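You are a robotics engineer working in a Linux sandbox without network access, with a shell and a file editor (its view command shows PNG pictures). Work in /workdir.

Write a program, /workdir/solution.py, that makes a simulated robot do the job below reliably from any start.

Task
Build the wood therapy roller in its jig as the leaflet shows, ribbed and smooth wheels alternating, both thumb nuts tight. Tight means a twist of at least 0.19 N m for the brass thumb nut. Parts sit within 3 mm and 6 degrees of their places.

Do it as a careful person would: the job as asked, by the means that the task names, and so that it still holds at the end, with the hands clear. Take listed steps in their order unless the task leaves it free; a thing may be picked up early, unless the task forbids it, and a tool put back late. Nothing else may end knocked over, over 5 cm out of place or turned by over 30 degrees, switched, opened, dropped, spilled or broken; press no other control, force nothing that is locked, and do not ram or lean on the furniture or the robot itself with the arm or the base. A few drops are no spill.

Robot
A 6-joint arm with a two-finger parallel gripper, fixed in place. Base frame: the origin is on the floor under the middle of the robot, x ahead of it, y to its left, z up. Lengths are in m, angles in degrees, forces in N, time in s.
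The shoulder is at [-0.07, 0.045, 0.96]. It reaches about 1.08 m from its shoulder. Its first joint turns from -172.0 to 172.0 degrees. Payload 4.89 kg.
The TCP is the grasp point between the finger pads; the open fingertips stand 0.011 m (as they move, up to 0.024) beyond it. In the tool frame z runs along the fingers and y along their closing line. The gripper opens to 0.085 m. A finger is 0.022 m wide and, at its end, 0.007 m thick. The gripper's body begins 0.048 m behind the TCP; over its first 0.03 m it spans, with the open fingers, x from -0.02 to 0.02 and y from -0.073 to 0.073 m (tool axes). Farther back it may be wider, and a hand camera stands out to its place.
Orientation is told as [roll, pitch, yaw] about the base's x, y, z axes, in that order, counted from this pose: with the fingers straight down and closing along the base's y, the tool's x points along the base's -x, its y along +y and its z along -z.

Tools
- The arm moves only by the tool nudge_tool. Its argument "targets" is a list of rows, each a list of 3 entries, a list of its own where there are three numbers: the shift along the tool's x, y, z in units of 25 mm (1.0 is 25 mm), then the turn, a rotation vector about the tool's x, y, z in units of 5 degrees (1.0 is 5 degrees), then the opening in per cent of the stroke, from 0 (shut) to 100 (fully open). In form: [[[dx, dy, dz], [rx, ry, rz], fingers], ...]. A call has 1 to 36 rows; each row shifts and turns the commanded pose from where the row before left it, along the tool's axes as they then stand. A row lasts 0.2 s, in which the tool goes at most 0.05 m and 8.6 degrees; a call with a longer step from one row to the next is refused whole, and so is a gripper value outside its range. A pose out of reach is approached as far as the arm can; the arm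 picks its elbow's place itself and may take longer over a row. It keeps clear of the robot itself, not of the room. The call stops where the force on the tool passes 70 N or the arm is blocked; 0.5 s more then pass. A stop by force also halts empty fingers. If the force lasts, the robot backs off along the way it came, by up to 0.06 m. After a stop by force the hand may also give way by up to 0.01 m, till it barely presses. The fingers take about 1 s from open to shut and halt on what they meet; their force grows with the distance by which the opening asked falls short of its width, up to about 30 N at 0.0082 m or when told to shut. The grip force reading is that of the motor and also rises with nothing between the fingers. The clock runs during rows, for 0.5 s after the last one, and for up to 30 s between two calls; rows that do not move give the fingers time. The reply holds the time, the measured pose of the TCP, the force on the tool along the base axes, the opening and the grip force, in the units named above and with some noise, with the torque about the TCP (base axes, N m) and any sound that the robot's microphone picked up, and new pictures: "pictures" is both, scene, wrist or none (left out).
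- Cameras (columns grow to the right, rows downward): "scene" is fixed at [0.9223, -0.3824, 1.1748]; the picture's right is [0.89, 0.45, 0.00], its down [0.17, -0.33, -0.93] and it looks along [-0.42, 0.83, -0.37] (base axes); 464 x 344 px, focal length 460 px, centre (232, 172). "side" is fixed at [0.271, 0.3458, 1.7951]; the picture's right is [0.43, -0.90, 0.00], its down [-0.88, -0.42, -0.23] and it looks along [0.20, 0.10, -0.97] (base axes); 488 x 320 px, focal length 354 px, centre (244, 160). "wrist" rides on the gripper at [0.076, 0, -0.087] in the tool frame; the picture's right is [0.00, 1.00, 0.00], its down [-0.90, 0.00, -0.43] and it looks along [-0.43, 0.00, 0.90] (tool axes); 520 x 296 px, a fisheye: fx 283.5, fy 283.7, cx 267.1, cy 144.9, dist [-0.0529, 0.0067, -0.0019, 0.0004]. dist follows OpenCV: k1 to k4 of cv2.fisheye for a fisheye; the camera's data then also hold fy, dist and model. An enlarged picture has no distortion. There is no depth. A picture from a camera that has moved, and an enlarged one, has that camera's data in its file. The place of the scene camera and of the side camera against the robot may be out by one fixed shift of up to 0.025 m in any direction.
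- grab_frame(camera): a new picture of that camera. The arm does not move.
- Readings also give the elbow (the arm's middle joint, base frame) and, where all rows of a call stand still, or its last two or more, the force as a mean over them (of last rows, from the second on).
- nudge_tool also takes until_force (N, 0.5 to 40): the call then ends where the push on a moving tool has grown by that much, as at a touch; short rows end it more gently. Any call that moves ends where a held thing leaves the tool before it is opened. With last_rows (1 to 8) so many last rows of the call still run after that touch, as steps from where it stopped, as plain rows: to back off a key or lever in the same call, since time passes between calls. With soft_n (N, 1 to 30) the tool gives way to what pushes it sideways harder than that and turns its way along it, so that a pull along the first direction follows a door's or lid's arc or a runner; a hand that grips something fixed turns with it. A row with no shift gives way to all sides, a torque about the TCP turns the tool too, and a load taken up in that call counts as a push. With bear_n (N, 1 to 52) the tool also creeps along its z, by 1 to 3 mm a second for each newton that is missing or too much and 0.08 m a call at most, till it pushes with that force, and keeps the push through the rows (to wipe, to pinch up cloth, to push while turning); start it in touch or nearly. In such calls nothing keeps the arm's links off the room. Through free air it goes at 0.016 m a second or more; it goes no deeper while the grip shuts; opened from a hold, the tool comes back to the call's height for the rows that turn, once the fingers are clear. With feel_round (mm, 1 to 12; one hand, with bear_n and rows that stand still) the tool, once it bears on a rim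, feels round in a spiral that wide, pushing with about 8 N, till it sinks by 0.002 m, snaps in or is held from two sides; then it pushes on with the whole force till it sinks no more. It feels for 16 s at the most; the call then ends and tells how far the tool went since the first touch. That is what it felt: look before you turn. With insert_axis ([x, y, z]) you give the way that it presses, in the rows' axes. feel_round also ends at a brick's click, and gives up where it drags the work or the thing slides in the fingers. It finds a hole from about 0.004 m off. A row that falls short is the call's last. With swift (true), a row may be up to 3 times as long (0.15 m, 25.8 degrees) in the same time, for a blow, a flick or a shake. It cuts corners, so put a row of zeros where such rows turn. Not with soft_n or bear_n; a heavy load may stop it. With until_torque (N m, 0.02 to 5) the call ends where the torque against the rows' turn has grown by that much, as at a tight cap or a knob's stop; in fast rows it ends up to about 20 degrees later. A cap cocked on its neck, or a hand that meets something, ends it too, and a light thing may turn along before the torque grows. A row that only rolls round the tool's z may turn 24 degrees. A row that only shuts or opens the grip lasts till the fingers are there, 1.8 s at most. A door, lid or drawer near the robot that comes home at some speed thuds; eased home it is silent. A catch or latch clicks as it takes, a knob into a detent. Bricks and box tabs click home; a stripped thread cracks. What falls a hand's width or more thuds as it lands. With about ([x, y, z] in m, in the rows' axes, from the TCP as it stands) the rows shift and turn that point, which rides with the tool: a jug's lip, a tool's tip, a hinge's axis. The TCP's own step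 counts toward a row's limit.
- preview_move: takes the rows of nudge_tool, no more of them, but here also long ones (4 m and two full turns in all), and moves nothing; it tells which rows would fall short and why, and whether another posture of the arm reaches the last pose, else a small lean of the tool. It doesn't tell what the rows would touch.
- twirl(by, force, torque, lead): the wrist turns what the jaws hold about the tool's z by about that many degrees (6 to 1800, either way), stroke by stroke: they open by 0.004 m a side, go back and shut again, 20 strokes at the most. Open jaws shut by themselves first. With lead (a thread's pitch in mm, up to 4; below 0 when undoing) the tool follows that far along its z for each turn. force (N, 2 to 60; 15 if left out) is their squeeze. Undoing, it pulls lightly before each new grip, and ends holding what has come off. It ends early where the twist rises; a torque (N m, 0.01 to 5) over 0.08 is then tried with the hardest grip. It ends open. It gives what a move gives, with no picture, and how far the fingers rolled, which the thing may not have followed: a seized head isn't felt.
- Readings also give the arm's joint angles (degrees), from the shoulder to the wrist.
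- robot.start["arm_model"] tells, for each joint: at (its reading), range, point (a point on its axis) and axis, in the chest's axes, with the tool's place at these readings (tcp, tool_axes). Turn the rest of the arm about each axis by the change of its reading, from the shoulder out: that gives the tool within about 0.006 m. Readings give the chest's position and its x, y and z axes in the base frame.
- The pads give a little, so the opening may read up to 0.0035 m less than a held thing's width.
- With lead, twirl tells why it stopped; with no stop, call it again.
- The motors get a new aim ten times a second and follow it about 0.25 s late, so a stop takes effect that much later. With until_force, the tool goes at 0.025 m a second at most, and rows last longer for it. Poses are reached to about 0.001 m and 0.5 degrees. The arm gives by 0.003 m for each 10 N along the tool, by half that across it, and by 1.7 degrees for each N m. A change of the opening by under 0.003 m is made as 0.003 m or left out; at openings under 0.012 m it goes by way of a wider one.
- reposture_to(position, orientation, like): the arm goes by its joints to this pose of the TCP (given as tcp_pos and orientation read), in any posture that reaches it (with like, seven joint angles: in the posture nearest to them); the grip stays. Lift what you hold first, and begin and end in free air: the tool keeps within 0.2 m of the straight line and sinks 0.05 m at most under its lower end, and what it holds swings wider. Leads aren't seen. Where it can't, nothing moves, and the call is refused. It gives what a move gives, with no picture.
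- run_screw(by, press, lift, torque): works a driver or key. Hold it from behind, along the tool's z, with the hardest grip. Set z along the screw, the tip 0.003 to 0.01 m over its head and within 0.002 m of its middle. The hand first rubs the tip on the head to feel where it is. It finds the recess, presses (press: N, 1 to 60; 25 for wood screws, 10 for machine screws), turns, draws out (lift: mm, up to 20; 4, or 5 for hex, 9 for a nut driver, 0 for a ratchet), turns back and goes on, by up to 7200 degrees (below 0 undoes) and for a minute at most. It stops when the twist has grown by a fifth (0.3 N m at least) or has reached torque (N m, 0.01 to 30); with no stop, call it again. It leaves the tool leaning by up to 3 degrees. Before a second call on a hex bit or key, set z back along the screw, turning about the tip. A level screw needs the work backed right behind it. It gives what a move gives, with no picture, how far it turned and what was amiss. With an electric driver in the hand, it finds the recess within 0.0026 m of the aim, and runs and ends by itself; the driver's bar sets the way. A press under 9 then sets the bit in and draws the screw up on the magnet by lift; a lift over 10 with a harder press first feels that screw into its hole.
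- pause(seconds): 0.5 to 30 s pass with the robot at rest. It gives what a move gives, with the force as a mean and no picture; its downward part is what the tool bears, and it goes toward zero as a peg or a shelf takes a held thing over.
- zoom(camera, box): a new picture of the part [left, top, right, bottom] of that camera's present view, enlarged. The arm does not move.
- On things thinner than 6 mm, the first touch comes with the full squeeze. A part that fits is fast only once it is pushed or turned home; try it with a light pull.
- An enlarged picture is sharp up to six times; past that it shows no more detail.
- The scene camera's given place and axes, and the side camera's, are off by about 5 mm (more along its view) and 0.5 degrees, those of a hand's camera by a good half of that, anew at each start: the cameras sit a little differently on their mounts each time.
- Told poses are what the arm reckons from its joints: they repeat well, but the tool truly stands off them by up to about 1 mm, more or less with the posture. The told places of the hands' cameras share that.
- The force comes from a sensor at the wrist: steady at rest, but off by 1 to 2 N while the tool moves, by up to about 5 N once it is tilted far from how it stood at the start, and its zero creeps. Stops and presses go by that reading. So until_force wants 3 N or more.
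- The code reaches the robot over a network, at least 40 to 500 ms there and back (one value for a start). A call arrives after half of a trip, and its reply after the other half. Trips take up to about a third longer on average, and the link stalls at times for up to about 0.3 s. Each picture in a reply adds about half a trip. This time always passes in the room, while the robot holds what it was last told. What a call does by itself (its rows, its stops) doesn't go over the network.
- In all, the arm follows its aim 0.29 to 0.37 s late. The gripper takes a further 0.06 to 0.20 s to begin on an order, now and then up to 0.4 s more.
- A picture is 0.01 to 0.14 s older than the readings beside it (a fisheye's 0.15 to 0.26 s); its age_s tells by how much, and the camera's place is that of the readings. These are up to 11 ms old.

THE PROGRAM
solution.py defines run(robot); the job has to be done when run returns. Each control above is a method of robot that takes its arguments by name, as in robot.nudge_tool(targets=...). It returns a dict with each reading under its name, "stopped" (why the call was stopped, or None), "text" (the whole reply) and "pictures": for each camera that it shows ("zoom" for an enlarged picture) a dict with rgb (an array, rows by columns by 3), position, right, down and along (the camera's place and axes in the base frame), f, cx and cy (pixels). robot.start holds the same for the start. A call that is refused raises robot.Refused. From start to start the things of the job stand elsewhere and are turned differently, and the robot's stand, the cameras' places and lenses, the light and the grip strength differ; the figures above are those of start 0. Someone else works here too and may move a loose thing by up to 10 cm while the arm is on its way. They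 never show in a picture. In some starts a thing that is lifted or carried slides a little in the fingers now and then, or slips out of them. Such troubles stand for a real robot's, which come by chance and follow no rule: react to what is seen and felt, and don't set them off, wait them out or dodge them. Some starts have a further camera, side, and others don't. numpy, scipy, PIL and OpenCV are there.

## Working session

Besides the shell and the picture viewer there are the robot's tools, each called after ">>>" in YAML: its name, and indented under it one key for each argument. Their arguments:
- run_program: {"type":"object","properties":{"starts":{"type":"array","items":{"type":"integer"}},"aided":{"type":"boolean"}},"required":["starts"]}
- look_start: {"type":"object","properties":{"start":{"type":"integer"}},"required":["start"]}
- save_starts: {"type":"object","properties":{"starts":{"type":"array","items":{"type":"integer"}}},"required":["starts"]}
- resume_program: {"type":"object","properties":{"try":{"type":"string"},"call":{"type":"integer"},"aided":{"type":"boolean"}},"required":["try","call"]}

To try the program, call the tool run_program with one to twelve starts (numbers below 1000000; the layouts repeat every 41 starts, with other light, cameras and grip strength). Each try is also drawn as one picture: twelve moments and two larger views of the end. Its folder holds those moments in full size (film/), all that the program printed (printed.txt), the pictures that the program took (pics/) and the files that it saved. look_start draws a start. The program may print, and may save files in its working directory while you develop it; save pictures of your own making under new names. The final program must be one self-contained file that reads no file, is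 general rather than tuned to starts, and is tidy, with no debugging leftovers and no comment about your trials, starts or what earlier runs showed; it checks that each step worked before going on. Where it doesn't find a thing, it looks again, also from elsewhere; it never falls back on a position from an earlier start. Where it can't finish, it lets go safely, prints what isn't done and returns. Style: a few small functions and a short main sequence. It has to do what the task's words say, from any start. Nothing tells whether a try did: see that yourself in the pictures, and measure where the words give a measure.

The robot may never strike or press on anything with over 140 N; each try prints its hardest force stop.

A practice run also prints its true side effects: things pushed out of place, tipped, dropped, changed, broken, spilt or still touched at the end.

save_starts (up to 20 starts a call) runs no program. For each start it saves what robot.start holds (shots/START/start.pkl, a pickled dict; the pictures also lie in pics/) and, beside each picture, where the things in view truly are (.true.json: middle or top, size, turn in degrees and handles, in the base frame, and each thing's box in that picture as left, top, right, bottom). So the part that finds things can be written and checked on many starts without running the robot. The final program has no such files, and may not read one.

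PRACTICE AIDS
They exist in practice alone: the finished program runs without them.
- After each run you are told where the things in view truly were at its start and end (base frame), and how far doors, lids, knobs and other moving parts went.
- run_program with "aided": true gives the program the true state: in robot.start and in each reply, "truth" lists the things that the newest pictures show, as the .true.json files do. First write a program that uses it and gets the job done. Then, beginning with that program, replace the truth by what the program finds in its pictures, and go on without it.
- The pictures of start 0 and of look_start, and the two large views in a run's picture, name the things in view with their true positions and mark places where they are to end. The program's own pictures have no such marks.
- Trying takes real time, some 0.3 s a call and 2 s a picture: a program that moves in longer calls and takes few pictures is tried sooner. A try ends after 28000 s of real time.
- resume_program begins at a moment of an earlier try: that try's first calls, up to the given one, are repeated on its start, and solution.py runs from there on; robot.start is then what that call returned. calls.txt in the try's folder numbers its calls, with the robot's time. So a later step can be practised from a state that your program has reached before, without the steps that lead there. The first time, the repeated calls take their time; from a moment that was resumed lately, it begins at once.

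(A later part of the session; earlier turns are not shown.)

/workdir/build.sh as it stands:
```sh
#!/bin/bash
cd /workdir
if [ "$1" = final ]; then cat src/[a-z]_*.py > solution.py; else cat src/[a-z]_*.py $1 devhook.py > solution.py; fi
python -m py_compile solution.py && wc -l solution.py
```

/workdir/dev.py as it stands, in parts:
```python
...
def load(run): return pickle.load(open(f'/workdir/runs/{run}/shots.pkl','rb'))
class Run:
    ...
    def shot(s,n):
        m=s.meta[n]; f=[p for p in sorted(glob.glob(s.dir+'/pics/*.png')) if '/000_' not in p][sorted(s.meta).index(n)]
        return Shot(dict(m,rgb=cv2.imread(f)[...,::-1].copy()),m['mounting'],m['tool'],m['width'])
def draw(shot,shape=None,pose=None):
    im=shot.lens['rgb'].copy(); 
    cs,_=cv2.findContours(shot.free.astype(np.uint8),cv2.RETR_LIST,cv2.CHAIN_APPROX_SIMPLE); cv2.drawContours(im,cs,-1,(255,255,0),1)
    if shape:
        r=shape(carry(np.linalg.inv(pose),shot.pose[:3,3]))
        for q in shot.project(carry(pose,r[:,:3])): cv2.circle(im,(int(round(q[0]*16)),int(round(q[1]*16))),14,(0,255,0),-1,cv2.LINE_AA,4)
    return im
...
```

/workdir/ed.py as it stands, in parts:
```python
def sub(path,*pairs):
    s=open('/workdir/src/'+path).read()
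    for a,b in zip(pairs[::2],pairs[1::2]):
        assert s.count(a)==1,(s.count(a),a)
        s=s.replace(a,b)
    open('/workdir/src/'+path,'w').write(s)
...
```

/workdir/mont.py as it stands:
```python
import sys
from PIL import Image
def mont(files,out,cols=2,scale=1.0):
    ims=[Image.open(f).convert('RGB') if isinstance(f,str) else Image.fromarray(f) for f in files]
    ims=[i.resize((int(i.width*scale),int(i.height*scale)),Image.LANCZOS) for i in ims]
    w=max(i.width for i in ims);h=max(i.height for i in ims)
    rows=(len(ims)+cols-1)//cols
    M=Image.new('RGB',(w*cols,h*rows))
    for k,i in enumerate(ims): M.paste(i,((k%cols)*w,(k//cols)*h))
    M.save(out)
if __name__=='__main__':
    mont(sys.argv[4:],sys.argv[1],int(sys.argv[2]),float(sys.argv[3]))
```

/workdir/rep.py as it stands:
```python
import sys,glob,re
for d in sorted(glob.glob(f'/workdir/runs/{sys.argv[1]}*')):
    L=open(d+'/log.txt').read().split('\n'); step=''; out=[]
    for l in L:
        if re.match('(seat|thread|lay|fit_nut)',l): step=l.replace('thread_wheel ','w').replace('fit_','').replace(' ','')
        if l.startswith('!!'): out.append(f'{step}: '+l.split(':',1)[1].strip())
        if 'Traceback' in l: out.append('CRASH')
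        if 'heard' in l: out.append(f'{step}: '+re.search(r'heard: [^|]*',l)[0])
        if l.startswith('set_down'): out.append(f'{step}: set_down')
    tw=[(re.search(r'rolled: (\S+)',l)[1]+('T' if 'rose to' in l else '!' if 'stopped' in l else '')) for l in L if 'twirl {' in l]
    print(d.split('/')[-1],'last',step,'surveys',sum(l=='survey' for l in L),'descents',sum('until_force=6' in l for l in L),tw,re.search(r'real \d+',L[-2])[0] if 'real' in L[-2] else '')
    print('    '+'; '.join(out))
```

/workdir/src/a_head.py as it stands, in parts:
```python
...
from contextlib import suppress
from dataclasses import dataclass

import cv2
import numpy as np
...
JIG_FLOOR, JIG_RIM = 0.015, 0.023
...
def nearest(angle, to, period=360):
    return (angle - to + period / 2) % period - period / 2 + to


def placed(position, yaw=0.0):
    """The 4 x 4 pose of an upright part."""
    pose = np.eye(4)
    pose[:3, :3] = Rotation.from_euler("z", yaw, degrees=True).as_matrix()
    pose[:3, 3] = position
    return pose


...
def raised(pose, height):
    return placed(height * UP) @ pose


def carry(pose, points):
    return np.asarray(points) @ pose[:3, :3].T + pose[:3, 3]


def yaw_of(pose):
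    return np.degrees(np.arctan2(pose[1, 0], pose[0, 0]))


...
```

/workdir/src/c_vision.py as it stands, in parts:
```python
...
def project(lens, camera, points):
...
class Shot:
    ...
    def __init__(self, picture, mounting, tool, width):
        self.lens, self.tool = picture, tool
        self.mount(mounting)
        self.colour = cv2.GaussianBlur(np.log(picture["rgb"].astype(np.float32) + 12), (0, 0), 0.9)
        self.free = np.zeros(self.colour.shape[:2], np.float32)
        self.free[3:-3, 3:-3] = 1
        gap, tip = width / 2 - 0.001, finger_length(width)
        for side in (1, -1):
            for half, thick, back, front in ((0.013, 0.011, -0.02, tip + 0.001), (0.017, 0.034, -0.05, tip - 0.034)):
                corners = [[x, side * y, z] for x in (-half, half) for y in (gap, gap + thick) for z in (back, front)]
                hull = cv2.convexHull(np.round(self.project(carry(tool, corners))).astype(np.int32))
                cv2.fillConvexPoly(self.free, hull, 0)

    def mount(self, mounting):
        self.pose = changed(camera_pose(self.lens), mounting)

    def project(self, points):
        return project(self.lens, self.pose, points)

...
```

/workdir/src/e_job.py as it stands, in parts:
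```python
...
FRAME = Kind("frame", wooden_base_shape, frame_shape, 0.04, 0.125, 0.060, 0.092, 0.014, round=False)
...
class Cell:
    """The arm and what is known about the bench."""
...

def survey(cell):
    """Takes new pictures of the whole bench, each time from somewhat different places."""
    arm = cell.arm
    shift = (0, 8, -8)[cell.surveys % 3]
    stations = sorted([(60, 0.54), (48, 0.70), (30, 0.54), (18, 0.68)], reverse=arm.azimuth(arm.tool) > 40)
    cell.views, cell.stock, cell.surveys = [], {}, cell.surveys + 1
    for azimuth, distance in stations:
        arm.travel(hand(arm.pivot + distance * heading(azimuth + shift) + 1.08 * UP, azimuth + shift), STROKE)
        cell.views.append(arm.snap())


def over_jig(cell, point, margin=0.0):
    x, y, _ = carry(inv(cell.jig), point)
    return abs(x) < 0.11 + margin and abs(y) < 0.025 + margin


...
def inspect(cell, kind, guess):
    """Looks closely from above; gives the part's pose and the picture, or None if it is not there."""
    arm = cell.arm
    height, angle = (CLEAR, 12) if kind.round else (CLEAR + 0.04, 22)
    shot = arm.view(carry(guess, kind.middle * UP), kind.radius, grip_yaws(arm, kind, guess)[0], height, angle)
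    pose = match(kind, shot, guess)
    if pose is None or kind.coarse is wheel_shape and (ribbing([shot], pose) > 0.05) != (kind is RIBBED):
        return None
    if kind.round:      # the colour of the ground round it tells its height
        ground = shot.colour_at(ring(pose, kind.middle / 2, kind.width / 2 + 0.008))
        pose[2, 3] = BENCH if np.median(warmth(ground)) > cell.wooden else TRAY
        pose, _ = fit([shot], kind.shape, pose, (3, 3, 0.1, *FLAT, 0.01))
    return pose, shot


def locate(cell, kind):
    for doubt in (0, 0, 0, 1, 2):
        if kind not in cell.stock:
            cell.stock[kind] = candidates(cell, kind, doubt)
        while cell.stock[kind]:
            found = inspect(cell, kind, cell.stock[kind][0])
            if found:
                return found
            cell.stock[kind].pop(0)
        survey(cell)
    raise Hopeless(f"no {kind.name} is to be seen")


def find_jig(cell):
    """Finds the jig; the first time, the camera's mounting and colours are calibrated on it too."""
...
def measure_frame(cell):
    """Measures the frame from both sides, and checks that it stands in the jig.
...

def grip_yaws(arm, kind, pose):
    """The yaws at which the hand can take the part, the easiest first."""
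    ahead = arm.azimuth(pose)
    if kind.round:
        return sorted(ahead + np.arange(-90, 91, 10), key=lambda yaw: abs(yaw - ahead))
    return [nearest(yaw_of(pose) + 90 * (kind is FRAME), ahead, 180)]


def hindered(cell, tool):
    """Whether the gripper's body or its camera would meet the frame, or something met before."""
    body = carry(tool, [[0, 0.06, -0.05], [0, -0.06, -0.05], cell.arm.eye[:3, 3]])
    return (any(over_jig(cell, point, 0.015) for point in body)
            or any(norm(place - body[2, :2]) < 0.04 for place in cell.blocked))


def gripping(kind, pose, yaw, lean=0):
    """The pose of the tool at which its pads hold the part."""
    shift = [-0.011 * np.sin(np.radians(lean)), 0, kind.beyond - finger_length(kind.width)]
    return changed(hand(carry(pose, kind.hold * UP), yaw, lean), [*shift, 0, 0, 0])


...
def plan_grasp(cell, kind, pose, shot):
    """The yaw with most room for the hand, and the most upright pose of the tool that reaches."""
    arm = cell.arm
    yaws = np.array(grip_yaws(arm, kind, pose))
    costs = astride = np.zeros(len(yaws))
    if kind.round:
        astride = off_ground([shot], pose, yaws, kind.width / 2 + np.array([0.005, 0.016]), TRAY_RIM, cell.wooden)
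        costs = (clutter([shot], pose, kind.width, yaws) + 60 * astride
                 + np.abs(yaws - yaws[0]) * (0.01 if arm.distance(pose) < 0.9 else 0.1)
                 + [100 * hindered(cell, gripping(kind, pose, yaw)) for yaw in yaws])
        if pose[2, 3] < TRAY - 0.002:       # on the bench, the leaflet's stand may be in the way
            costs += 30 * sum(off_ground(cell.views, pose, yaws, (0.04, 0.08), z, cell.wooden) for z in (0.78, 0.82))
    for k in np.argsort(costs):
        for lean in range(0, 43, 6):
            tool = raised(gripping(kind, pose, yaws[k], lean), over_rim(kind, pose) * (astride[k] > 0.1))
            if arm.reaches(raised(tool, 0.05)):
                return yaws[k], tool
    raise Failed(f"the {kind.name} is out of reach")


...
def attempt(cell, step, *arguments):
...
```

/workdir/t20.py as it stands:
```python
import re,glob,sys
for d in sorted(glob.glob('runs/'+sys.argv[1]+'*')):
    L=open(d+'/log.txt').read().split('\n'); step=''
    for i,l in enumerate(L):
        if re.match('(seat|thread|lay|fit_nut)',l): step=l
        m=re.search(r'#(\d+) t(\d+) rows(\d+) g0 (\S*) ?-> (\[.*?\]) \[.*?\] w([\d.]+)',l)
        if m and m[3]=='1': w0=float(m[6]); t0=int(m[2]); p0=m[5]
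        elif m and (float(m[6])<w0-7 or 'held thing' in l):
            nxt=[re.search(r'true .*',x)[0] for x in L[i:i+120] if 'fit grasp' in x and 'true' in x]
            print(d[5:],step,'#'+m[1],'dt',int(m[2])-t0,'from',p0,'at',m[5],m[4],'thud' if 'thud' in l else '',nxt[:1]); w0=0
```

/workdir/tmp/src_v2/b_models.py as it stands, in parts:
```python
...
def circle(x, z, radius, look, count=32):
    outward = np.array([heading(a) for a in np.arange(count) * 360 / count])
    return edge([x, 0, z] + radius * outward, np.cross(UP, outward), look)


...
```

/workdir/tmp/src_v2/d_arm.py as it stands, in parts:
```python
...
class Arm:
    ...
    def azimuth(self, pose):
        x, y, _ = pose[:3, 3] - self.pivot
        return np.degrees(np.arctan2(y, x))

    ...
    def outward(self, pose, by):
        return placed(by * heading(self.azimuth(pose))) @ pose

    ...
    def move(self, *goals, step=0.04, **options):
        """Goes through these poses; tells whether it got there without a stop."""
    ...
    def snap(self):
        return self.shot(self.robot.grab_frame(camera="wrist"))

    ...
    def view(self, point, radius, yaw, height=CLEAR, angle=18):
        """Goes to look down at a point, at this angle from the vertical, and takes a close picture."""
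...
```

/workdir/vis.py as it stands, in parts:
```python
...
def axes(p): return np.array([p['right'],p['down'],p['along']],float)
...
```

View /workdir/runs/017_start56/film.png

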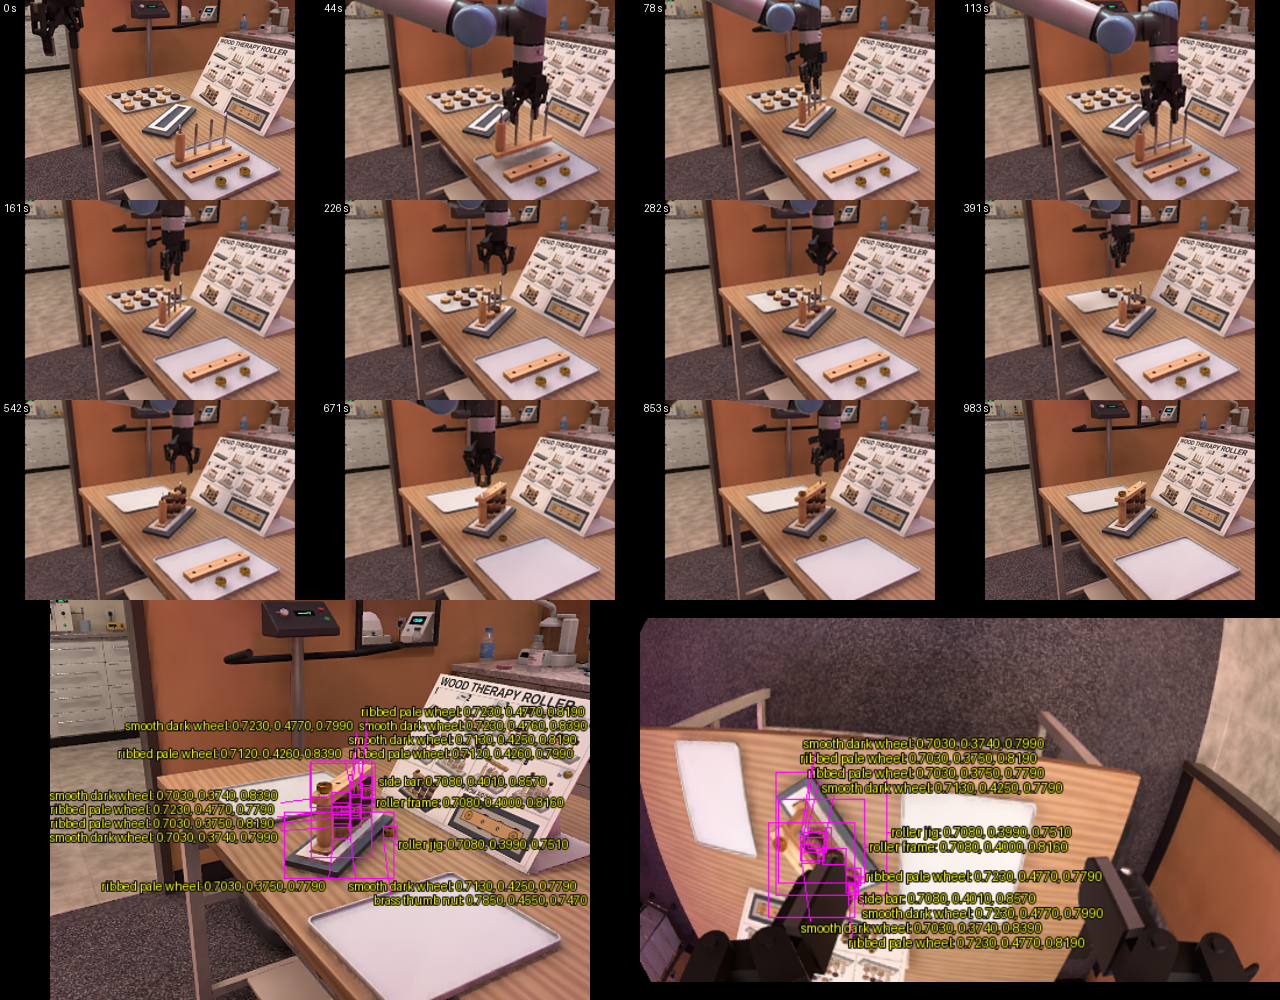

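```bash
cd /workdir && cat > t25.py <<'E'
from dev import *
R=Run('017_start56'); ims=[]
for n in (540,542,544,548,550,552,556,558,560):
    s=R.shot(n); im=draw(s); q=s.project(np.array([[0.785,0.455,0.755]]))[0]
    cv2.circle(im,(int(q[0]),int(q[1])),14,(0,255,0),1); ims.append(im)
mont(ims,'tmp/a.png',3,1.0)
E
python t25.py
```

```text
(no output)
```

View /workdir/tmp/a.png

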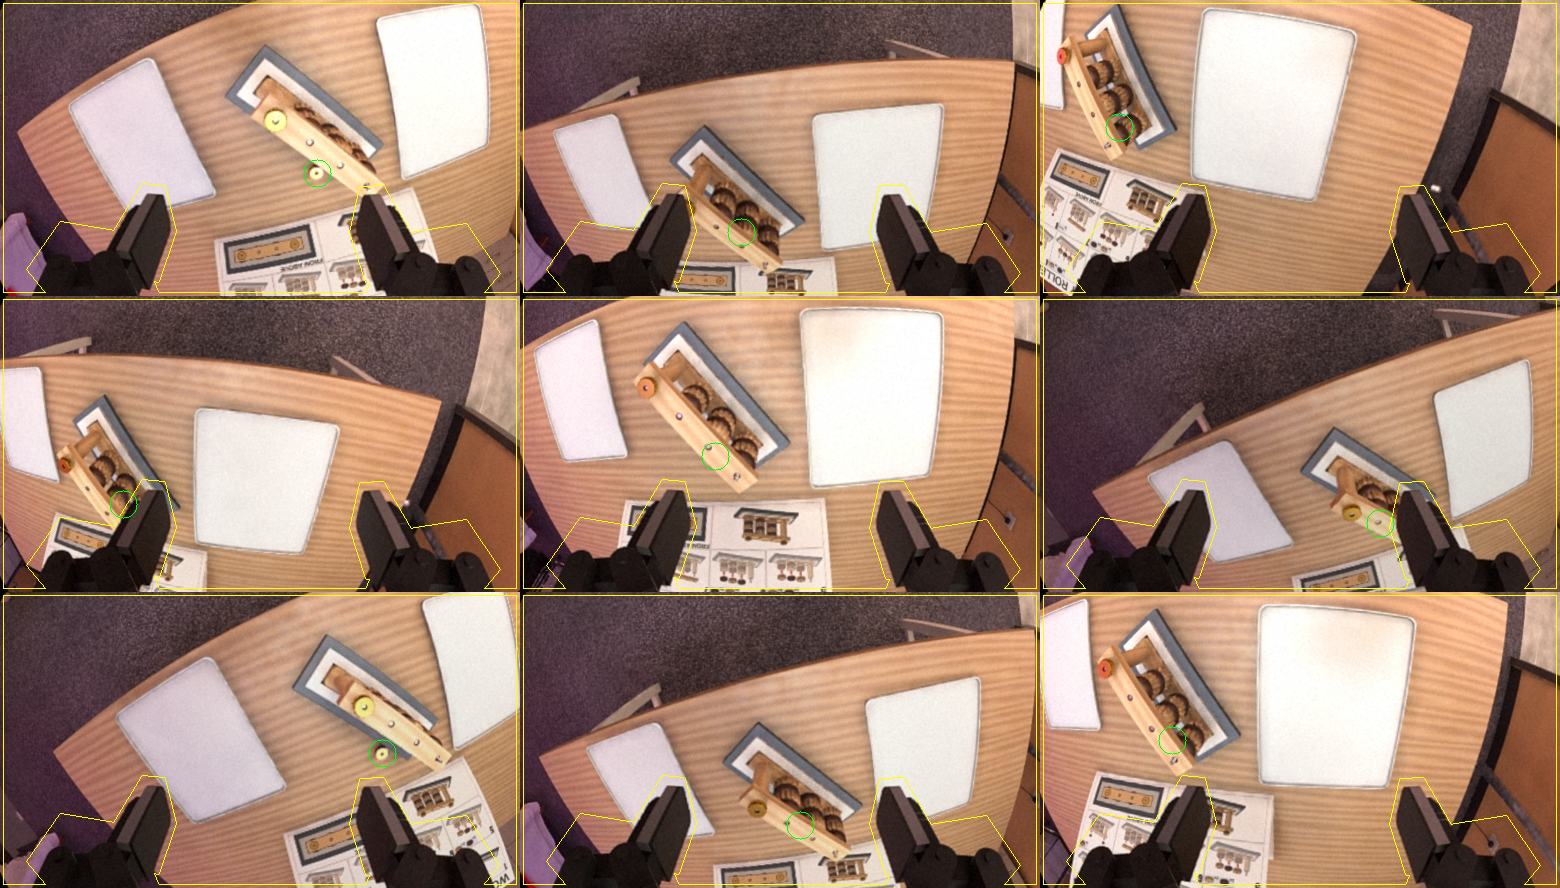

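```bash
cd /workdir && python - <<'E'
import pickle,glob
s=pickle.load(open(sorted(glob.glob('shots/*/start.pkl'))[0],'rb'))
print(s['arm_model']['range'], s['arm_model']['at'])
E
python t20.py 016; python t20.py 015; python rep.py 015; python rep.py 016; cat x3.py; cat ed.py
```

```text
[[-170.0, 170.0], [-95.0, 112.0], [0.0, 0.0], [2.0, 164.0], [-66.0, 273.0], [-170.0, 170.0], [-175.0, 175.0]] [70.86, -8.74, 0.0, 109.72, 101.04, 90.04, 70.82]
016_start44 seat_frame #28 dt 4 from [877.5 279.2 841.4] at [877.9 279.2 920.8]   ['true roller frame d=[0.7 0.6] dz=0.6 yaw52 tilt0']
015_start16 seat_frame #25 dt 3 from [857.7 278.2 841.6] at [857.1 278.6 919.3]   ['true roller frame d=[ 0.1 -0. ] dz=0.7 yaw19 tilt0']
015_start1 last nut3 surveys 3 descents 16 ['990.0', '900.0', '281.0T', '980.0', '900.0', '685.0T'] real 2039
    w33: set_down; nut3: set_down
015_start11 last nut3 surveys 2 descents 16 ['1070.0', '900.0', '256.0T', '1070.0', '900.0', '647.0T'] real 1963
    nut3: the thumb nut is out of reach
015_start12 last nut3 surveys 4 descents 20 ['1070.0', '900.0', '227.0T', '1070.0', '900.0', '573.0T'] real 2225
    w32: set_down; nut0: set_down
015_start13 last nut3 surveys 8 descents 16 ['1050.0', '900.0', '248.0T', '1050.0', '900.0', '631.0T'] real 2195
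    w23: set_down; w32: set_down; w33: set_down; nut3: set_down
015_start14 last nut3 surveys 3 descents 21 ['980.0', '900.0', '302.0T', '1150.0', '900.0', '586.0T'] real 2159
    w33: set_down; nut0: the fingers missed the thumb nut
015_start15 last nut3 surveys 2 descents 17 ['1110.0', '900.0', '182.0T', '1100.0', '900.0', '567.0T'] real 1995
    w11: the smooth wheel has been moved
015_start16 last nut3 surveys 3 descents 17 ['1070.0', '900.0', '229.0T', '1070.0', '900.0', '654.0T'] real 2010
    seat_frame: it slipped out of the fingers; w32: set_down; w32: the ribbed wheel has slid in the fingers; w32: set_down
015_start17 last nut3 surveys 2 descents 16 ['1080.0', '900.0', '205.0T', '1070.0', '900.0', '663.0T'] real 2047
    w33: set_down
015_start18 last nut3 surveys 6 descents 18 ['1080.0', '900.0', '200.0T', '1070.0', '900.0', '561.0T'] real 2187
    w23: set_down; w32: set_down; nut0: set_down
015_start19 last nut3 surveys 1 descents 27 ['1050.0', '900.0', '249.0T', '1060.0', '900.0', '683.0T'] real 2044
    seat_frame: the frame does not go into its place; seat_frame: set_down
016_start43 last nut3 surveys 1 descents 20 ['980.0', '900.0', '304.0T', '1150.0', '900.0', '498.0T'] real 2033
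    
016_start44 last nut3 surveys 5 descents 17 ['1100.0', '900.0', '201.0T', '1090.0', '900.0', '566.0T'] real 2137
    seat_frame: it slipped out of the fingers; w33: set_down; nut0: set_down
016_start45 last nut3 surveys 1 descents 16 ['1050.0', '900.0', '228.0T', '1050.0', '900.0', '633.0T'] real 1981
    
016_start46 last nut3 surveys 1 descents 16 ['1030.0', '900.0', '261.0T', '1030.0', '900.0', '634.0T'] real 2096
    
016_start47 last nut3 surveys 2 descents 16 ['980.0', '900.0', '301.0T', '1150.0', '900.0', '498.0T'] real 2124
    w32: set_down
016_start48 last nut3 surveys 2 descents 22 ['1090.0', '900.0', '201.0T', '1080.0', '900.0', '571.0T'] real 2011
    nut3: set_down
016_start49 last nut3 surveys 2 descents 16 ['1060.0', '900.0', '230.0T', '1060.0', '900.0', '629.0T'] real 2013
    w32: set_down
016_start50 last nut3 surveys 1 descents 19 ['1030.0', '910.0', '252.0T', '1030.0', '900.0', '649.0T'] real 2071
    
016_start51 last nut3 surveys 6 descents 18 ['1080.0', '900.0', '226.0T', '1090.0', '900.0', '547.0T'] real 2176
    w23: set_down; w33: set_down; nut0: set_down
016_start59 last nut3 surveys 6 descents 16 ['1080.0', '900.0', '225.0T', '1080.0', '900.0', '550.0T'] real 2198
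    w23: set_down; w32: set_down; nut0: set_down

def run(robot):
    robot.start=dict(robot.start,pictures=robot.grab_frame(camera='wrist')['pictures'],arm_model={'point':[[0.06,0,0]]})
    arm=Arm(robot)
    def show(tag):
        r=robot.grab_frame(camera='scene')
        log(tag,arm.reply.get('joint_angles'),[(t['name'][:6],np.round(np.array(t['centre'])*1e3).astype(int).tolist(),round(t['tilt'])) for t in r['truth'] if 'wheel' in t['name'] and t['centre'][2]<0.85 and t['centre'][1]>0.58])
    show('start'); arm.opening=0.057
    arm.travel(hand([.539,.8243,.82],130.2,30)); show('above')
    arm.ease(hand([.539,.8243,.7844],130.2,30)); show('15')
    arm.ease(hand([.539,.8243,.7689],130.2,30)); show('0')
    arm.grip(0); show('grip'); log(arm.reply['text'])
    arm.move(raised(arm.tool,0.03),step=0.015); show('lift')
    arm.move(arm.above(arm.tool)); show('back')
    arm.travel(hand([.5286,.7076,.799],56.8,30)); show('over')
def sub(path,*pairs):
    s=open('/workdir/src/'+path).read()
    for a,b in zip(pairs[::2],pairs[1::2]):
        assert s.count(a)==1,(s.count(a),a)
        s=s.replace(a,b)
    open('/workdir/src/'+path,'w').write(s)
def between(path,a,b,new):
    s=open('/workdir/src/'+path).read(); i=s.index(a); j=s.index(b,i)
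    open('/workdir/src/'+path,'w').write(s[:i]+new+s[j:])
```

```bash
cd /workdir && cp -r src tmp/src_v3 && python - <<'E'
from ed import *
sub('c_vision.py',
'''        for side in (1, -1):
            for half, thick, back, front in ((0.013, 0.011, -0.02, tip + 0.001), (0.017, 0.034, -0.05, tip - 0.034)):
                corners = [[x, side * y, z] for x in (-half, half) for y in (gap, gap + thick) for z in (back, front)]
                hull = cv2.convexHull(np.round(self.project(carry(tool, corners))).astype(np.int32))
                cv2.fillConvexPoly(self.free, hull, 0)
''','''        for side in (1, -1):
            self.hide(tool, (-0.013, 0.013), (side * gap, side * (gap + 0.011)), (-0.02, tip + 0.001))
            self.hide(tool, (-0.017, 0.017), (side * gap, side * (gap + 0.034)), (-0.05, tip - 0.034))

    def hide(self, pose, *spans):
        """Masks what lies behind a box, given by its spans along the pose's axes."""
        corners = self.project(carry(pose, list(product(*spans))))
        cv2.fillConvexPoly(self.free, cv2.convexHull(np.round(corners).astype(np.int32)), 0)
''')
sub('a_head.py','from dataclasses import dataclass\n','from dataclasses import dataclass\nfrom itertools import product\n')
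sub('e_job.py',
'''        cell.views.append(arm.snap())
''','''        cell.views.append(arm.snap())
    if thorough and cell.frame is not None:     # the roller hides much, so look round it as well
        cell.views += [arm.view(carry(cell.jig, [0, 0, 0]), 0.2, arm.azimuth(cell.jig) + turn, 1.0, 12)
                       for turn in (-110, 110)]
        for shot in cell.views:
            shot.hide(cell.frame, (-0.1, 0.1), (-0.02, 0.02), (0, 0.11))
''',
'def survey(cell):','def survey(cell, thorough=False):',
'''            cell.stock[kind].pop(0)
        survey(cell)
''','''            cell.stock[kind].pop(0)
        survey(cell, thorough=True)
''',
'''def grip_yaws(arm, kind, pose):
    """The yaws at which the hand can take the part, the easiest first."""
    ahead = arm.azimuth(pose)
    if kind.round:
        return sorted(ahead + np.arange(-90, 91, 10), key=lambda yaw: abs(yaw - ahead))
    return [nearest(yaw_of(pose) + 90 * (kind is FRAME), ahead, 180)]
''','''def grip_yaws(cell, kind, pose):
    """The yaws at which the hand can take the part, the easiest first."""
    ahead = cell.arm.azimuth(pose)
    if not kind.round:
        return [nearest(yaw_of(pose) + 90 * (kind is FRAME), ahead, 180)]
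    return sorted(ahead + np.arange(-170, 161, 10),
                  key=lambda yaw: (hindered(cell, gripping(kind, pose, yaw)), abs(yaw - ahead)))
''',
'grip_yaws(arm, kind, guess)[0]','grip_yaws(cell, kind, guess)[0]',
'np.array(grip_yaws(arm, kind, pose))','np.array(grip_yaws(cell, kind, pose))',
'np.abs(yaws - yaws[0])','np.abs(yaws - arm.azimuth(pose))')
E
cat > x5.py <<'E'

def run(robot):
    robot.start=dict(robot.start,pictures=robot.grab_frame(camera='wrist')['pictures'],arm_model={'point':[PIVOT]})
    cell=Cell(robot); find_jig(cell)
    cell.frame=raised(cell.jig,JIG_FLOOR); cell.frame=cell.frame if abs(nearest(yaw_of(cell.frame)-78,0))<90 else cell.frame@placed(0,180)
    measure_frame(cell)
    attempt(cell,fit_nut,3)
    cell.arm.move(cell.arm.outward(raised(cell.arm.tool, 0.12), -0.1))
E
python - <<'E'
import pickle,glob
for f in sorted(glob.glob('/workdir/shots/*/start.pkl')):
    if f.split('/')[-2] in ('15','56','0','1'): s=pickle.load(open(f,'rb')); print(f,s['arm_model']['point'][0], s['chest position'] if 'chest position' in s else [k for k in s])
E
grep -n "joint" runs/017_start56/calls.txt | head -3; sed -n 519,523p runs/017_start56/calls.txt | cut -c1-200
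```

```text
/workdir/shots/0/start.pkl [0.06, 0.0, 0.0] [0.0001, 0.0, 0.9599]
/workdir/shots/1/start.pkl [0.06, 0.0, 0.0] [-0.0, -0.0002, 0.96]
/workdir/shots/15/start.pkl [0.06, 0.0, 0.0] [0.0001, 0.0, 0.9601]
519 902.0 s nudge_tool
520 903.1 s nudge_tool
521 905.5 s nudge_tool
522 905.6 s zoom
523 907.9 s nudge_tool
```

```bash
cd /workdir && sed -i 's/PIVOT/[0.06,0,0]/' x5.py && ./build.sh x5.py
```

```text
1078 solution.py
```

>>> resume_program:
  try: "017_start56"
  call: 521
  aided: true

```text
start 56: the program ran to its end; ended at 1373 s after 295 calls; force stops 0; side effects: none; picture: runs/018_start56/film.png
truly, at the start (base frame, m): roller jig middle [0.708, 0.399, 0.751], turned 79.0 degrees; roller frame middle [0.846, 0.191, 0.805], turned 45.0 degrees; side bar middle [0.893, 0.146, 0.751], turned 45.0 degrees; ribbed pale wheel middle [0.515, 0.572, 0.754], turned -45.0 degrees; smooth dark wheel middle [0.411, 0.572, 0.754], turned -45.0 degrees; ribbed pale wheel middle [0.568, 0.729, 0.754], turned -45.0 degrees; smooth dark wheel middle [0.568, 0.624, 0.754], turned -45.0 degrees; ribbed pale wheel middle [0.515, 0.467, 0.754], turned -45.0 degrees; smooth dark wheel middle [0.672, 0.624, 0.754], turned -45.0 degrees; ribbed pale wheel middle [0.476, 0.523, 0.754], turned -112.0 degrees; smooth dark wheel middle [0.515, 0.677, 0.754], turned -45.0 degrees; ribbed pale wheel middle [0.62, 0.572, 0.754], turned -45.0 degrees; smooth dark wheel middle [0.463, 0.624, 0.754], turned -45.0 degrees; ribbed pale wheel middle [0.62, 0.677, 0.754], turned -45.0 degrees; smooth dark wheel middle [0.568, 0.52, 0.754], turned -45.0 degrees; brass thumb nut middle [0.905, 0.078, 0.751], turned -45.0 degrees
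truly, at the end (base frame, m): roller jig middle [0.708, 0.399, 0.751], turned 79.0 degrees; roller frame middle [0.708, 0.4, 0.816], turned 79.0 degrees; side bar middle [0.708, 0.401, 0.857], turned 79.0 degrees; ribbed pale wheel middle [0.712, 0.426, 0.799], turned -23.0 degrees; smooth dark wheel middle [0.713, 0.425, 0.779], turned 28.0 degrees; ribbed pale wheel middle [0.712, 0.426, 0.839], turned 41.0 degrees; smooth dark wheel middle [0.713, 0.425, 0.819], turned -20.0 degrees; ribbed pale wheel middle [0.703, 0.375, 0.779], turned 39.0 degrees; smooth dark wheel middle [0.723, 0.477, 0.839], turned 28.0 degrees; ribbed pale wheel middle [0.723, 0.477, 0.779], turned -69.0 degrees; smooth dark wheel middle [0.703, 0.374, 0.839], turned 29.0 degrees; ribbed pale wheel middle [0.703, 0.375, 0.819], turned 38.0 degrees; smooth dark wheel middle [0.723, 0.477, 0.799], turned 60.0 degrees; ribbed pale wheel middle [0.723, 0.477, 0.819], turned -22.0 degrees; smooth dark wheel middle [0.703, 0.374, 0.799], turned 34.0 degrees; brass thumb nut middle [0.785, 0.455, 0.747], turned -162.0 degrees
Traceback (most recent call last):
  File "solution.py", line 1075, in run
    try: _run(_Robot(robot))
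         ~~~~^^^^^^^^^^^^^^^
  File "solution.py", line 1013, in run
    attempt(cell,fit_nut,3)
    ~~~~~~~^^^^^^^^^^^^^^^^
  File "solution.py", line 988, in attempt
    raise Hopeless(reason)
<run_path>.Hopeless: the thumb nut has been moved
```

```bash
cd /workdir && cut -c1-200 runs/018_start56/log.txt | sed -n 14,110p
```

```text
fit_nut 3
    #20 t939 rows7 g100  -> [714.6 509.5 919.2] [-0.2, -0.1, 105.5] w84.7 F[1.1, -0.3, -0.3] 
    #22 t944 rows21 g100  -> [752.1 456.2 919.7] [0.2, -0.1, -34.2] w84.7 F[0.3, 0.0, 0.0] 
  fit fit_nut stud_shape [21, 23] [723.4 475.6 755.8 y78.7 t0.0] q0.98 step [-0.2 -0.3 -1. ] true ribbed pale wheel d=[ 0.4 -1.4] dz=-13.2 yaw-69 tilt0
   candidates []
survey
    #24 t948 rows11 g100  -> [ 671.6  299.  1080.7] [-0.1, 0.0, 25.9] w84.7 F[0.7, -0.1, 0.1] 
    #26 t950 rows7 g100  -> [ 485.6  332.7 1080.8] [-0.2, 0.2, 38.1] w84.7 F[0.5, -0.1, -0.2] 
    #28 t952 rows9 g100  -> [ 450.7  579.7 1079.9] [0.3, -0.1, 55.8] w84.7 F[0.6, -0.4, 0.7] 
    #30 t955 rows8 g100  -> [ 263.1  499.7 1080. ] [-0.1, 0.2, 68.3] w84.7 F[1.0, 0.3, 0.2] 
    #32 t960 rows22 g100  -> [708.8 394.4 999.7] [0.0, 0.1, -78.6] w84.7 F[0.5, -0.2, 0.0] 
    #34 t967 rows32 g100  -> [ 705.8  400.2 1000.1] [0.1, -0.1, 141.8] w84.7 F[0.1, -0.4, 0.1] 
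   candidates [(785, 453)]
    #36 t970 rows5 g100  -> [763.4 464.3 919.6] [-0.1, 0.4, 151.9] w84.7 F[0.4, -0.2, 0.4] 
  fit match nut_shape [37] [784.6 454.3 737.6 y-0.0 t0.0] q1.00 step [-0.4  1.3 -5.4] true brass thumb nut d=[-0.4 -0.7] dz=-2.4 yaw-162 tilt0
  fit match nut_shape [37] [784.6 454.3 737.6 y-0.0 t0.0] q1.00 step [-1.2  0.1 -5.4] true brass thumb nut d=[-0.4 -0.7] dz=-2.4 yaw-162 tilt0
  fit inspect nut_shape [37] [785.7 453.7 744.0 y-0.0 t0.0] q0.75 step [ 1.2 -0.6 -0. ] true brass thumb nut d=[ 0.7 -1.3] dz=4.0 yaw-162 tilt0
    #40 t972 rows8 g46  -> [786.1 453.5 920.5] [0.1, -0.2, -168.3] w40.1 F[0.6, -0.1, 0.6] 
    #41 t977 rows13 g46 until_force=5 -> [785.8 453.1 820.2] [-0.4, 0.2, -167.8] w40.1 F[0.4, -0.3, 0.5] 
  fit match nut_shape [42] [784.2 453.6 738.8 y0.0 t0.0] q0.99 step [-1.6 -0.  -5.1] true brass thumb nut d=[-0.8 -1.4] dz=-1.2 yaw-162 tilt0
  fit match nut_shape [42] [784.2 453.6 738.9 y-0.0 t0.0] q1.00 step [-2.7 -0.4 -5. ] true brass thumb nut d=[-0.8 -1.4] dz=-1.1 yaw-162 tilt0
  fit grasp nut_shape [37, 42] [786.0 453.8 743.8 y-0.0 t0.0] q0.69 step [ 0.3  0.1 -0.2] true brass thumb nut d=[ 1.  -1.2] dz=3.8 yaw-162 tilt0
    #43 t980 rows6 g46 until_force=5 -> [786.  453.7 785.4] [0.2, -0.3, -167.8] w40.1 F[0.6, -0.2, 0.6] 
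    #44 t981 rows4 g46 until_force=5 -> [786.1 453.6 779.9] [0.1, -0.5, -167.8] w40.1 F[0.5, -0.1, 0.7] stopped in row 3: the force on the tool changed by as much as was asked; the commanded pose now 
!! FAILED in fit_nut : the hand met something beside a part
recover
    #45 t982 rows1 g62  -> [785.9 453.6 780.1] [0.0, -0.1, -167.8] w53.3 F[0.5, -0.6, 1.8] 
    #47 t984 rows6 g62  -> [786.5 453.7 920. ] [0.0, 0.1, -167.8] w53.3 F[0.5, 0.0, -0.2] 
    #48 t989 rows24 g100  -> [694.3 391.1 959.8] [-0.2, -0.1, 31.5] w85.2 F[0.4, 0.1, 0.2] 
  fit jig_in_place jig_shape [49] [707.8 398.6 740.1 y78.5 t0.0] q0.45 step [0.2 0.5 0.1] true roller jig d=[-0.2 -0.4] dz=0.1 yaw79 tilt0
survey
    #50 t992 rows10 g100  -> [ 729.   118.2 1080.1] [-0.1, 0.0, 9.7] w85.2 F[0.7, 0.1, -0.1] 
    #52 t994 rows7 g100  -> [ 560.6  202.  1080.4] [0.1, 0.3, 22.1] w85.2 F[0.7, -0.4, 0.1] 
    #54 t997 rows9 g100  -> [ 595.9  449.6 1080.6] [-0.2, 0.0, 40.2] w85.2 F[0.6, -0.3, 0.2] 
    #56 t999 rows8 g100  -> [ 392.2  426.7 1079.8] [-0.1, -0.1, 51.8] w85.2 F[0.6, -0.4, 0.1] 
    #58 t1002 rows11 g100  -> [713.  400.3 978.9] [0.1, 0.1, 18.3] w85.2 F[-0.1, -0.4, 0.4] 
    #60 t1006 rows19 g100  -> [704.4 400.8 980.4] [0.0, -0.2, 138.6] w85.2 F[0.7, -0.5, 0.3] 
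  fit measure_frame tips_shape [59, 61] [708.0 398.7 756.5 y78.7 t0.4] q0.88 step [0.4 0.3 1.5] true roller frame d=[ 0.  -1.3] dz=1.5 yaw79 tilt0
fit_nut 3
    #62 t1009 rows7 g100  -> [713.7 509.7 920.4] [-0.3, 0.3, 105.9] w85.2 F[0.5, -0.2, -0.3] 
    #64 t1014 rows21 g100  -> [751.7 456.2 920.6] [-0.1, 0.3, -34.6] w85.2 F[0.4, 0.2, -0.3] 
  fit fit_nut stud_shape [63, 65] [723.4 475.8 755.1 y78.7 t0.0] q0.98 step [-0.1 -0.4 -1.4] true ribbed pale wheel d=[ 0.4 -1.2] dz=-13.9 yaw-69 tilt0
   candidates []
survey
    #66 t1017 rows10 g100  -> [ 707.3  209.  1079.3] [0.2, 0.1, 18.2] w85.2 F[0.3, 0.4, 0.2] 
    #68 t1020 rows7 g100  -> [ 527.4  271.  1079.4] [-0.1, -0.4, 29.6] w85.2 F[0.7, -0.5, 0.2] 
    #70 t1022 rows9 g100  -> [ 527.1  520.4 1079.1] [0.1, 0.2, 48.2] w85.2 F[0.5, -0.1, 0.1] 
    #72 t1024 rows8 g100  -> [ 330.7  467.2 1079.8] [-0.1, 0.3, 60.1] w85.2 F[0.6, 0.1, 0.3] 
    #74 t1029 rows21 g100  -> [708.6 395.  999.9] [0.3, 0.5, -78.6] w85.2 F[0.3, -0.3, 0.4] 
    #76 t1036 rows32 g100  -> [ 706.4  400.9 1000.3] [0.3, 0.4, 141.5] w85.2 F[0.0, -0.2, 0.3] 
   candidates [(784, 453)]
    #78 t1039 rows5 g100  -> [761.1 464.8 919.9] [0.2, -0.4, 152.1] w85.2 F[0.5, -0.5, 0.3] 
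  fit match nut_shape [79] [784.4 454.3 737.9 y0.0 t0.0] q1.00 step [ 0.4  1.3 -5.1] true brass thumb nut d=[-0.6 -0.7] dz=-2.1 yaw-162 tilt0
  fit match nut_shape [79] [784.4 454.3 737.9 y-0.0 t0.0] q1.00 step [-1.2  0.1 -5.1] true brass thumb nut d=[-0.6 -0.7] dz=-2.1 yaw-162 tilt0
  fit inspect nut_shape [79] [785.4 453.7 743.9 y0.0 t0.0] q0.75 step [ 1.1 -0.6 -0.1] true brass thumb nut d=[ 0.4 -1.3] dz=3.9 yaw-162 tilt0
    #82 t1041 rows2 g46  -> [786.  453.8 920.1] [-0.1, 0.1, 152.1] w39.6 F[0.3, 0.1, -0.1] 
    #83 t1046 rows12 g46 until_force=5 -> [785.4 454.1 820. ] [-0.1, 0.0, 152.1] w39.6 F[0.7, -0.4, 0.4] 
  fit match nut_shape [84] [784.5 454.1 739.4 y0.0 t0.0] q0.91 step [-0.9  0.4 -4.5] true brass thumb nut d=[-0.5 -0.9] dz=-0.6 yaw-162 tilt0
  fit match nut_shape [84] [784.6 454.0 739.7 y0.0 t0.0] q0.93 step [-2.   1.1 -4.2] true brass thumb nut d=[-0.4 -1. ] dz=-0.3 yaw-162 tilt0
  fit grasp nut_shape [79, 84] [785.5 453.6 743.8 y0.0 t0.0] q0.70 step [ 0.1 -0.1 -0.2] true brass thumb nut d=[ 0.5 -1.4] dz=3.8 yaw-162 tilt0
    #85 t1048 rows6 g46 until_force=5 -> [785.6 453.8 784.8] [-0.1, 0.0, 152.1] w39.6 F[0.4, 0.0, 0.5] 
    #86 t1050 rows4 g46 until_force=5 -> [785.9 453.9 780. ] [-0.1, -0.1, 152.1] w39.6 F[0.6, -0.3, 0.1] stopped in row 3: the force on the tool changed by as much as was asked; the commanded pose now
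!! FAILED in fit_nut : the hand met something beside a part
recover
    #87 t1051 rows1 g62  -> [785.8 453.9 780. ] [-0.1, -0.1, 152.1] w52.8 F[0.6, 0.1, -0.1] 
    #89 t1053 rows6 g62  -> [785.5 454.  920.2] [-0.1, -0.1, 152.1] w52.8 F[0.9, 0.1, 0.0] 
    #90 t1057 rows19 g100  -> [695.2 389.8 959.7] [-0.2, -0.1, 31.6] w85.2 F[0.9, -0.3, -0.6] 
  fit jig_in_place jig_shape [91] [707.6 398.5 740.2 y78.5 t0.0] q0.47 step [0.1 0.7 0.2] true roller jig d=[-0.4 -0.5] dz=0.2 yaw79 tilt0
survey
    #92 t1059 rows6 g100  -> [ 670.8  298.2 1080.2] [0.2, 0.1, 25.8] w85.2 F[0.8, -0.2, -0.2] 
    #94 t1061 rows7 g100  -> [ 485.7  332.7 1079.7] [-0.3, 0.2, 38.2] w85.2 F[1.0, -0.2, 0.4] 
    #96 t1064 rows9 g100  -> [ 451.8  580.6 1080.5] [0.0, -0.3, 55.7] w85.2 F[0.9, -0.3, -0.1] 
    #98 t1066 rows8 g100  -> [ 262.6  500.2 1081.1] [0.1, -0.1, 68.0] w85.2 F[1.0, -0.4, 0.3] 
    #100 t1070 rows14 g100  -> [712.9 399.8 978.7] [0.1, 0.1, 18.4] w85.2 F[0.4, 0.1, 0.5] 
    #102 t1074 rows19 g100  -> [704.2 401.2 980.6] [0.0, 0.1, 138.4] w85.2 F[0.9, 0.1, 0.3] 
  fit measure_frame tips_shape [101, 103] [708.0 399.0 756.0 y78.7 t0.4] q0.79 step [0.7 0.4 1. ] true roller frame d=[ 0. -1.] dz=1.0 yaw79 tilt0
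fit_nut 3
    #104 t1076 rows7 g100  -> [713.5 509.8 920. ] [0.1, 0.1, 106.0] w85.2 F[0.4, -0.2, 0.5] 
    #106 t1081 rows21 g100  -> [752.4 456.7 920. ] [-0.1, 0.0, -34.7] w85.2 F[0.4, -0.4, -0.2] 
  fit fit_nut stud_shape [105, 107] [723.5 475.6 755.2 y78.7 t0.0] q0.93 step [-0.4 -0.5 -0.8] true ribbed pale wheel d=[ 0.5 -1.4] dz=-13.8 yaw-69 tilt0
   candidates []
survey
    #108 t1085 rows12 g100  -> [ 729.8  117.6 1079.7] [0.1, 0.1, 10.1] w85.2 F[0.3, 0.1, 0.0] 
    #110 t1087 rows7 g100  -> [ 560.4  202.2 1079.8] [-0.3, -0.1, 21.9] w85.2 F[0.4, -0.3, 0.1] 
    #112 t1090 rows9 g100  -> [ 595.6  450.1 1080.7] [0.3, 0.0, 40.2] w85.2 F[0.4, -0.3, 0.2] 
    #114 t1092 rows8 g100  -> [ 392.3  425.9 1079.3] [-0.1, -0.3, 52.0] w85.2 F[0.9, -0.1, 0.4] 
    #116 t1097 rows20 g100  -> [709.  393.7 999.5] [-0.3, -0.3, -78.4] w85.2 F[0.2, 0.2, 0.0] 
    #118 t1104 rows32 g100  -> [706.2 399.6 999.2] [-0.1, -0.2, 141.5] w85.2 F[0.7, -0.1, 0.2] 
   candidates [(784, 453)]
    #121 t1110 rows17 g100  -> [804.6 466.1 920.7] [-0.2, 0.1, 32.1] w85.2 F[0.2, -0.5, 0.0] 
  fit match nut_shape [122] [786.1 454.0 736.6 y-0.0 t0.0] q1.00 step [ 2.1  1.  -6.4] true brass thumb nut d=[ 1.1 -1. ] dz=-3.4 yaw-162 tilt0
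  fit match nut_shape [122] [786.1 454.1 736.5 y0.0 t0.0] q1.00 step [ 1.3  0.3 -6.5] true brass thumb nut d=[ 1.1 -0.9] dz=-3.5 yaw-162 tilt0
  fit inspect nut_shape [122] [784.8 453.4 744.0 y-0.0 t0.0] q0.82 step [-1.3 -0.7 -0. ] true brass thumb nut d=[-0.2 -1.6] dz=4.0 yaw-162 tilt0
    #126 t1112 rows6 g46  -> [784.7 453.3 919.8] [0.2, -0.1, 11.7] w39.1 F[0.6, -0.1, 0.0] 
    #127 t1116 rows12 g46 until_force=5 -> [785.  453.2 820.1] [0.2, -0.1, 12.2] w39.1 F[0.6, -0.3, 0.0] 
  fit match nut_shape [128] [784.8 453.4 744.0 y-0.0 t0.0] q0.00 step [0. 0. 0.] true brass thumb nut d=[-0.2 -1.6] dz=4.0 yaw-162 tilt0
  fit match nut_shape [128] [807.5 473.4 744.2 y0.0 t0.0] q0.09 step [-0.1  0.9  0.3] true brass thumb nut d=[22.5 18.4] dz=4.2 yaw-162 tilt0
```

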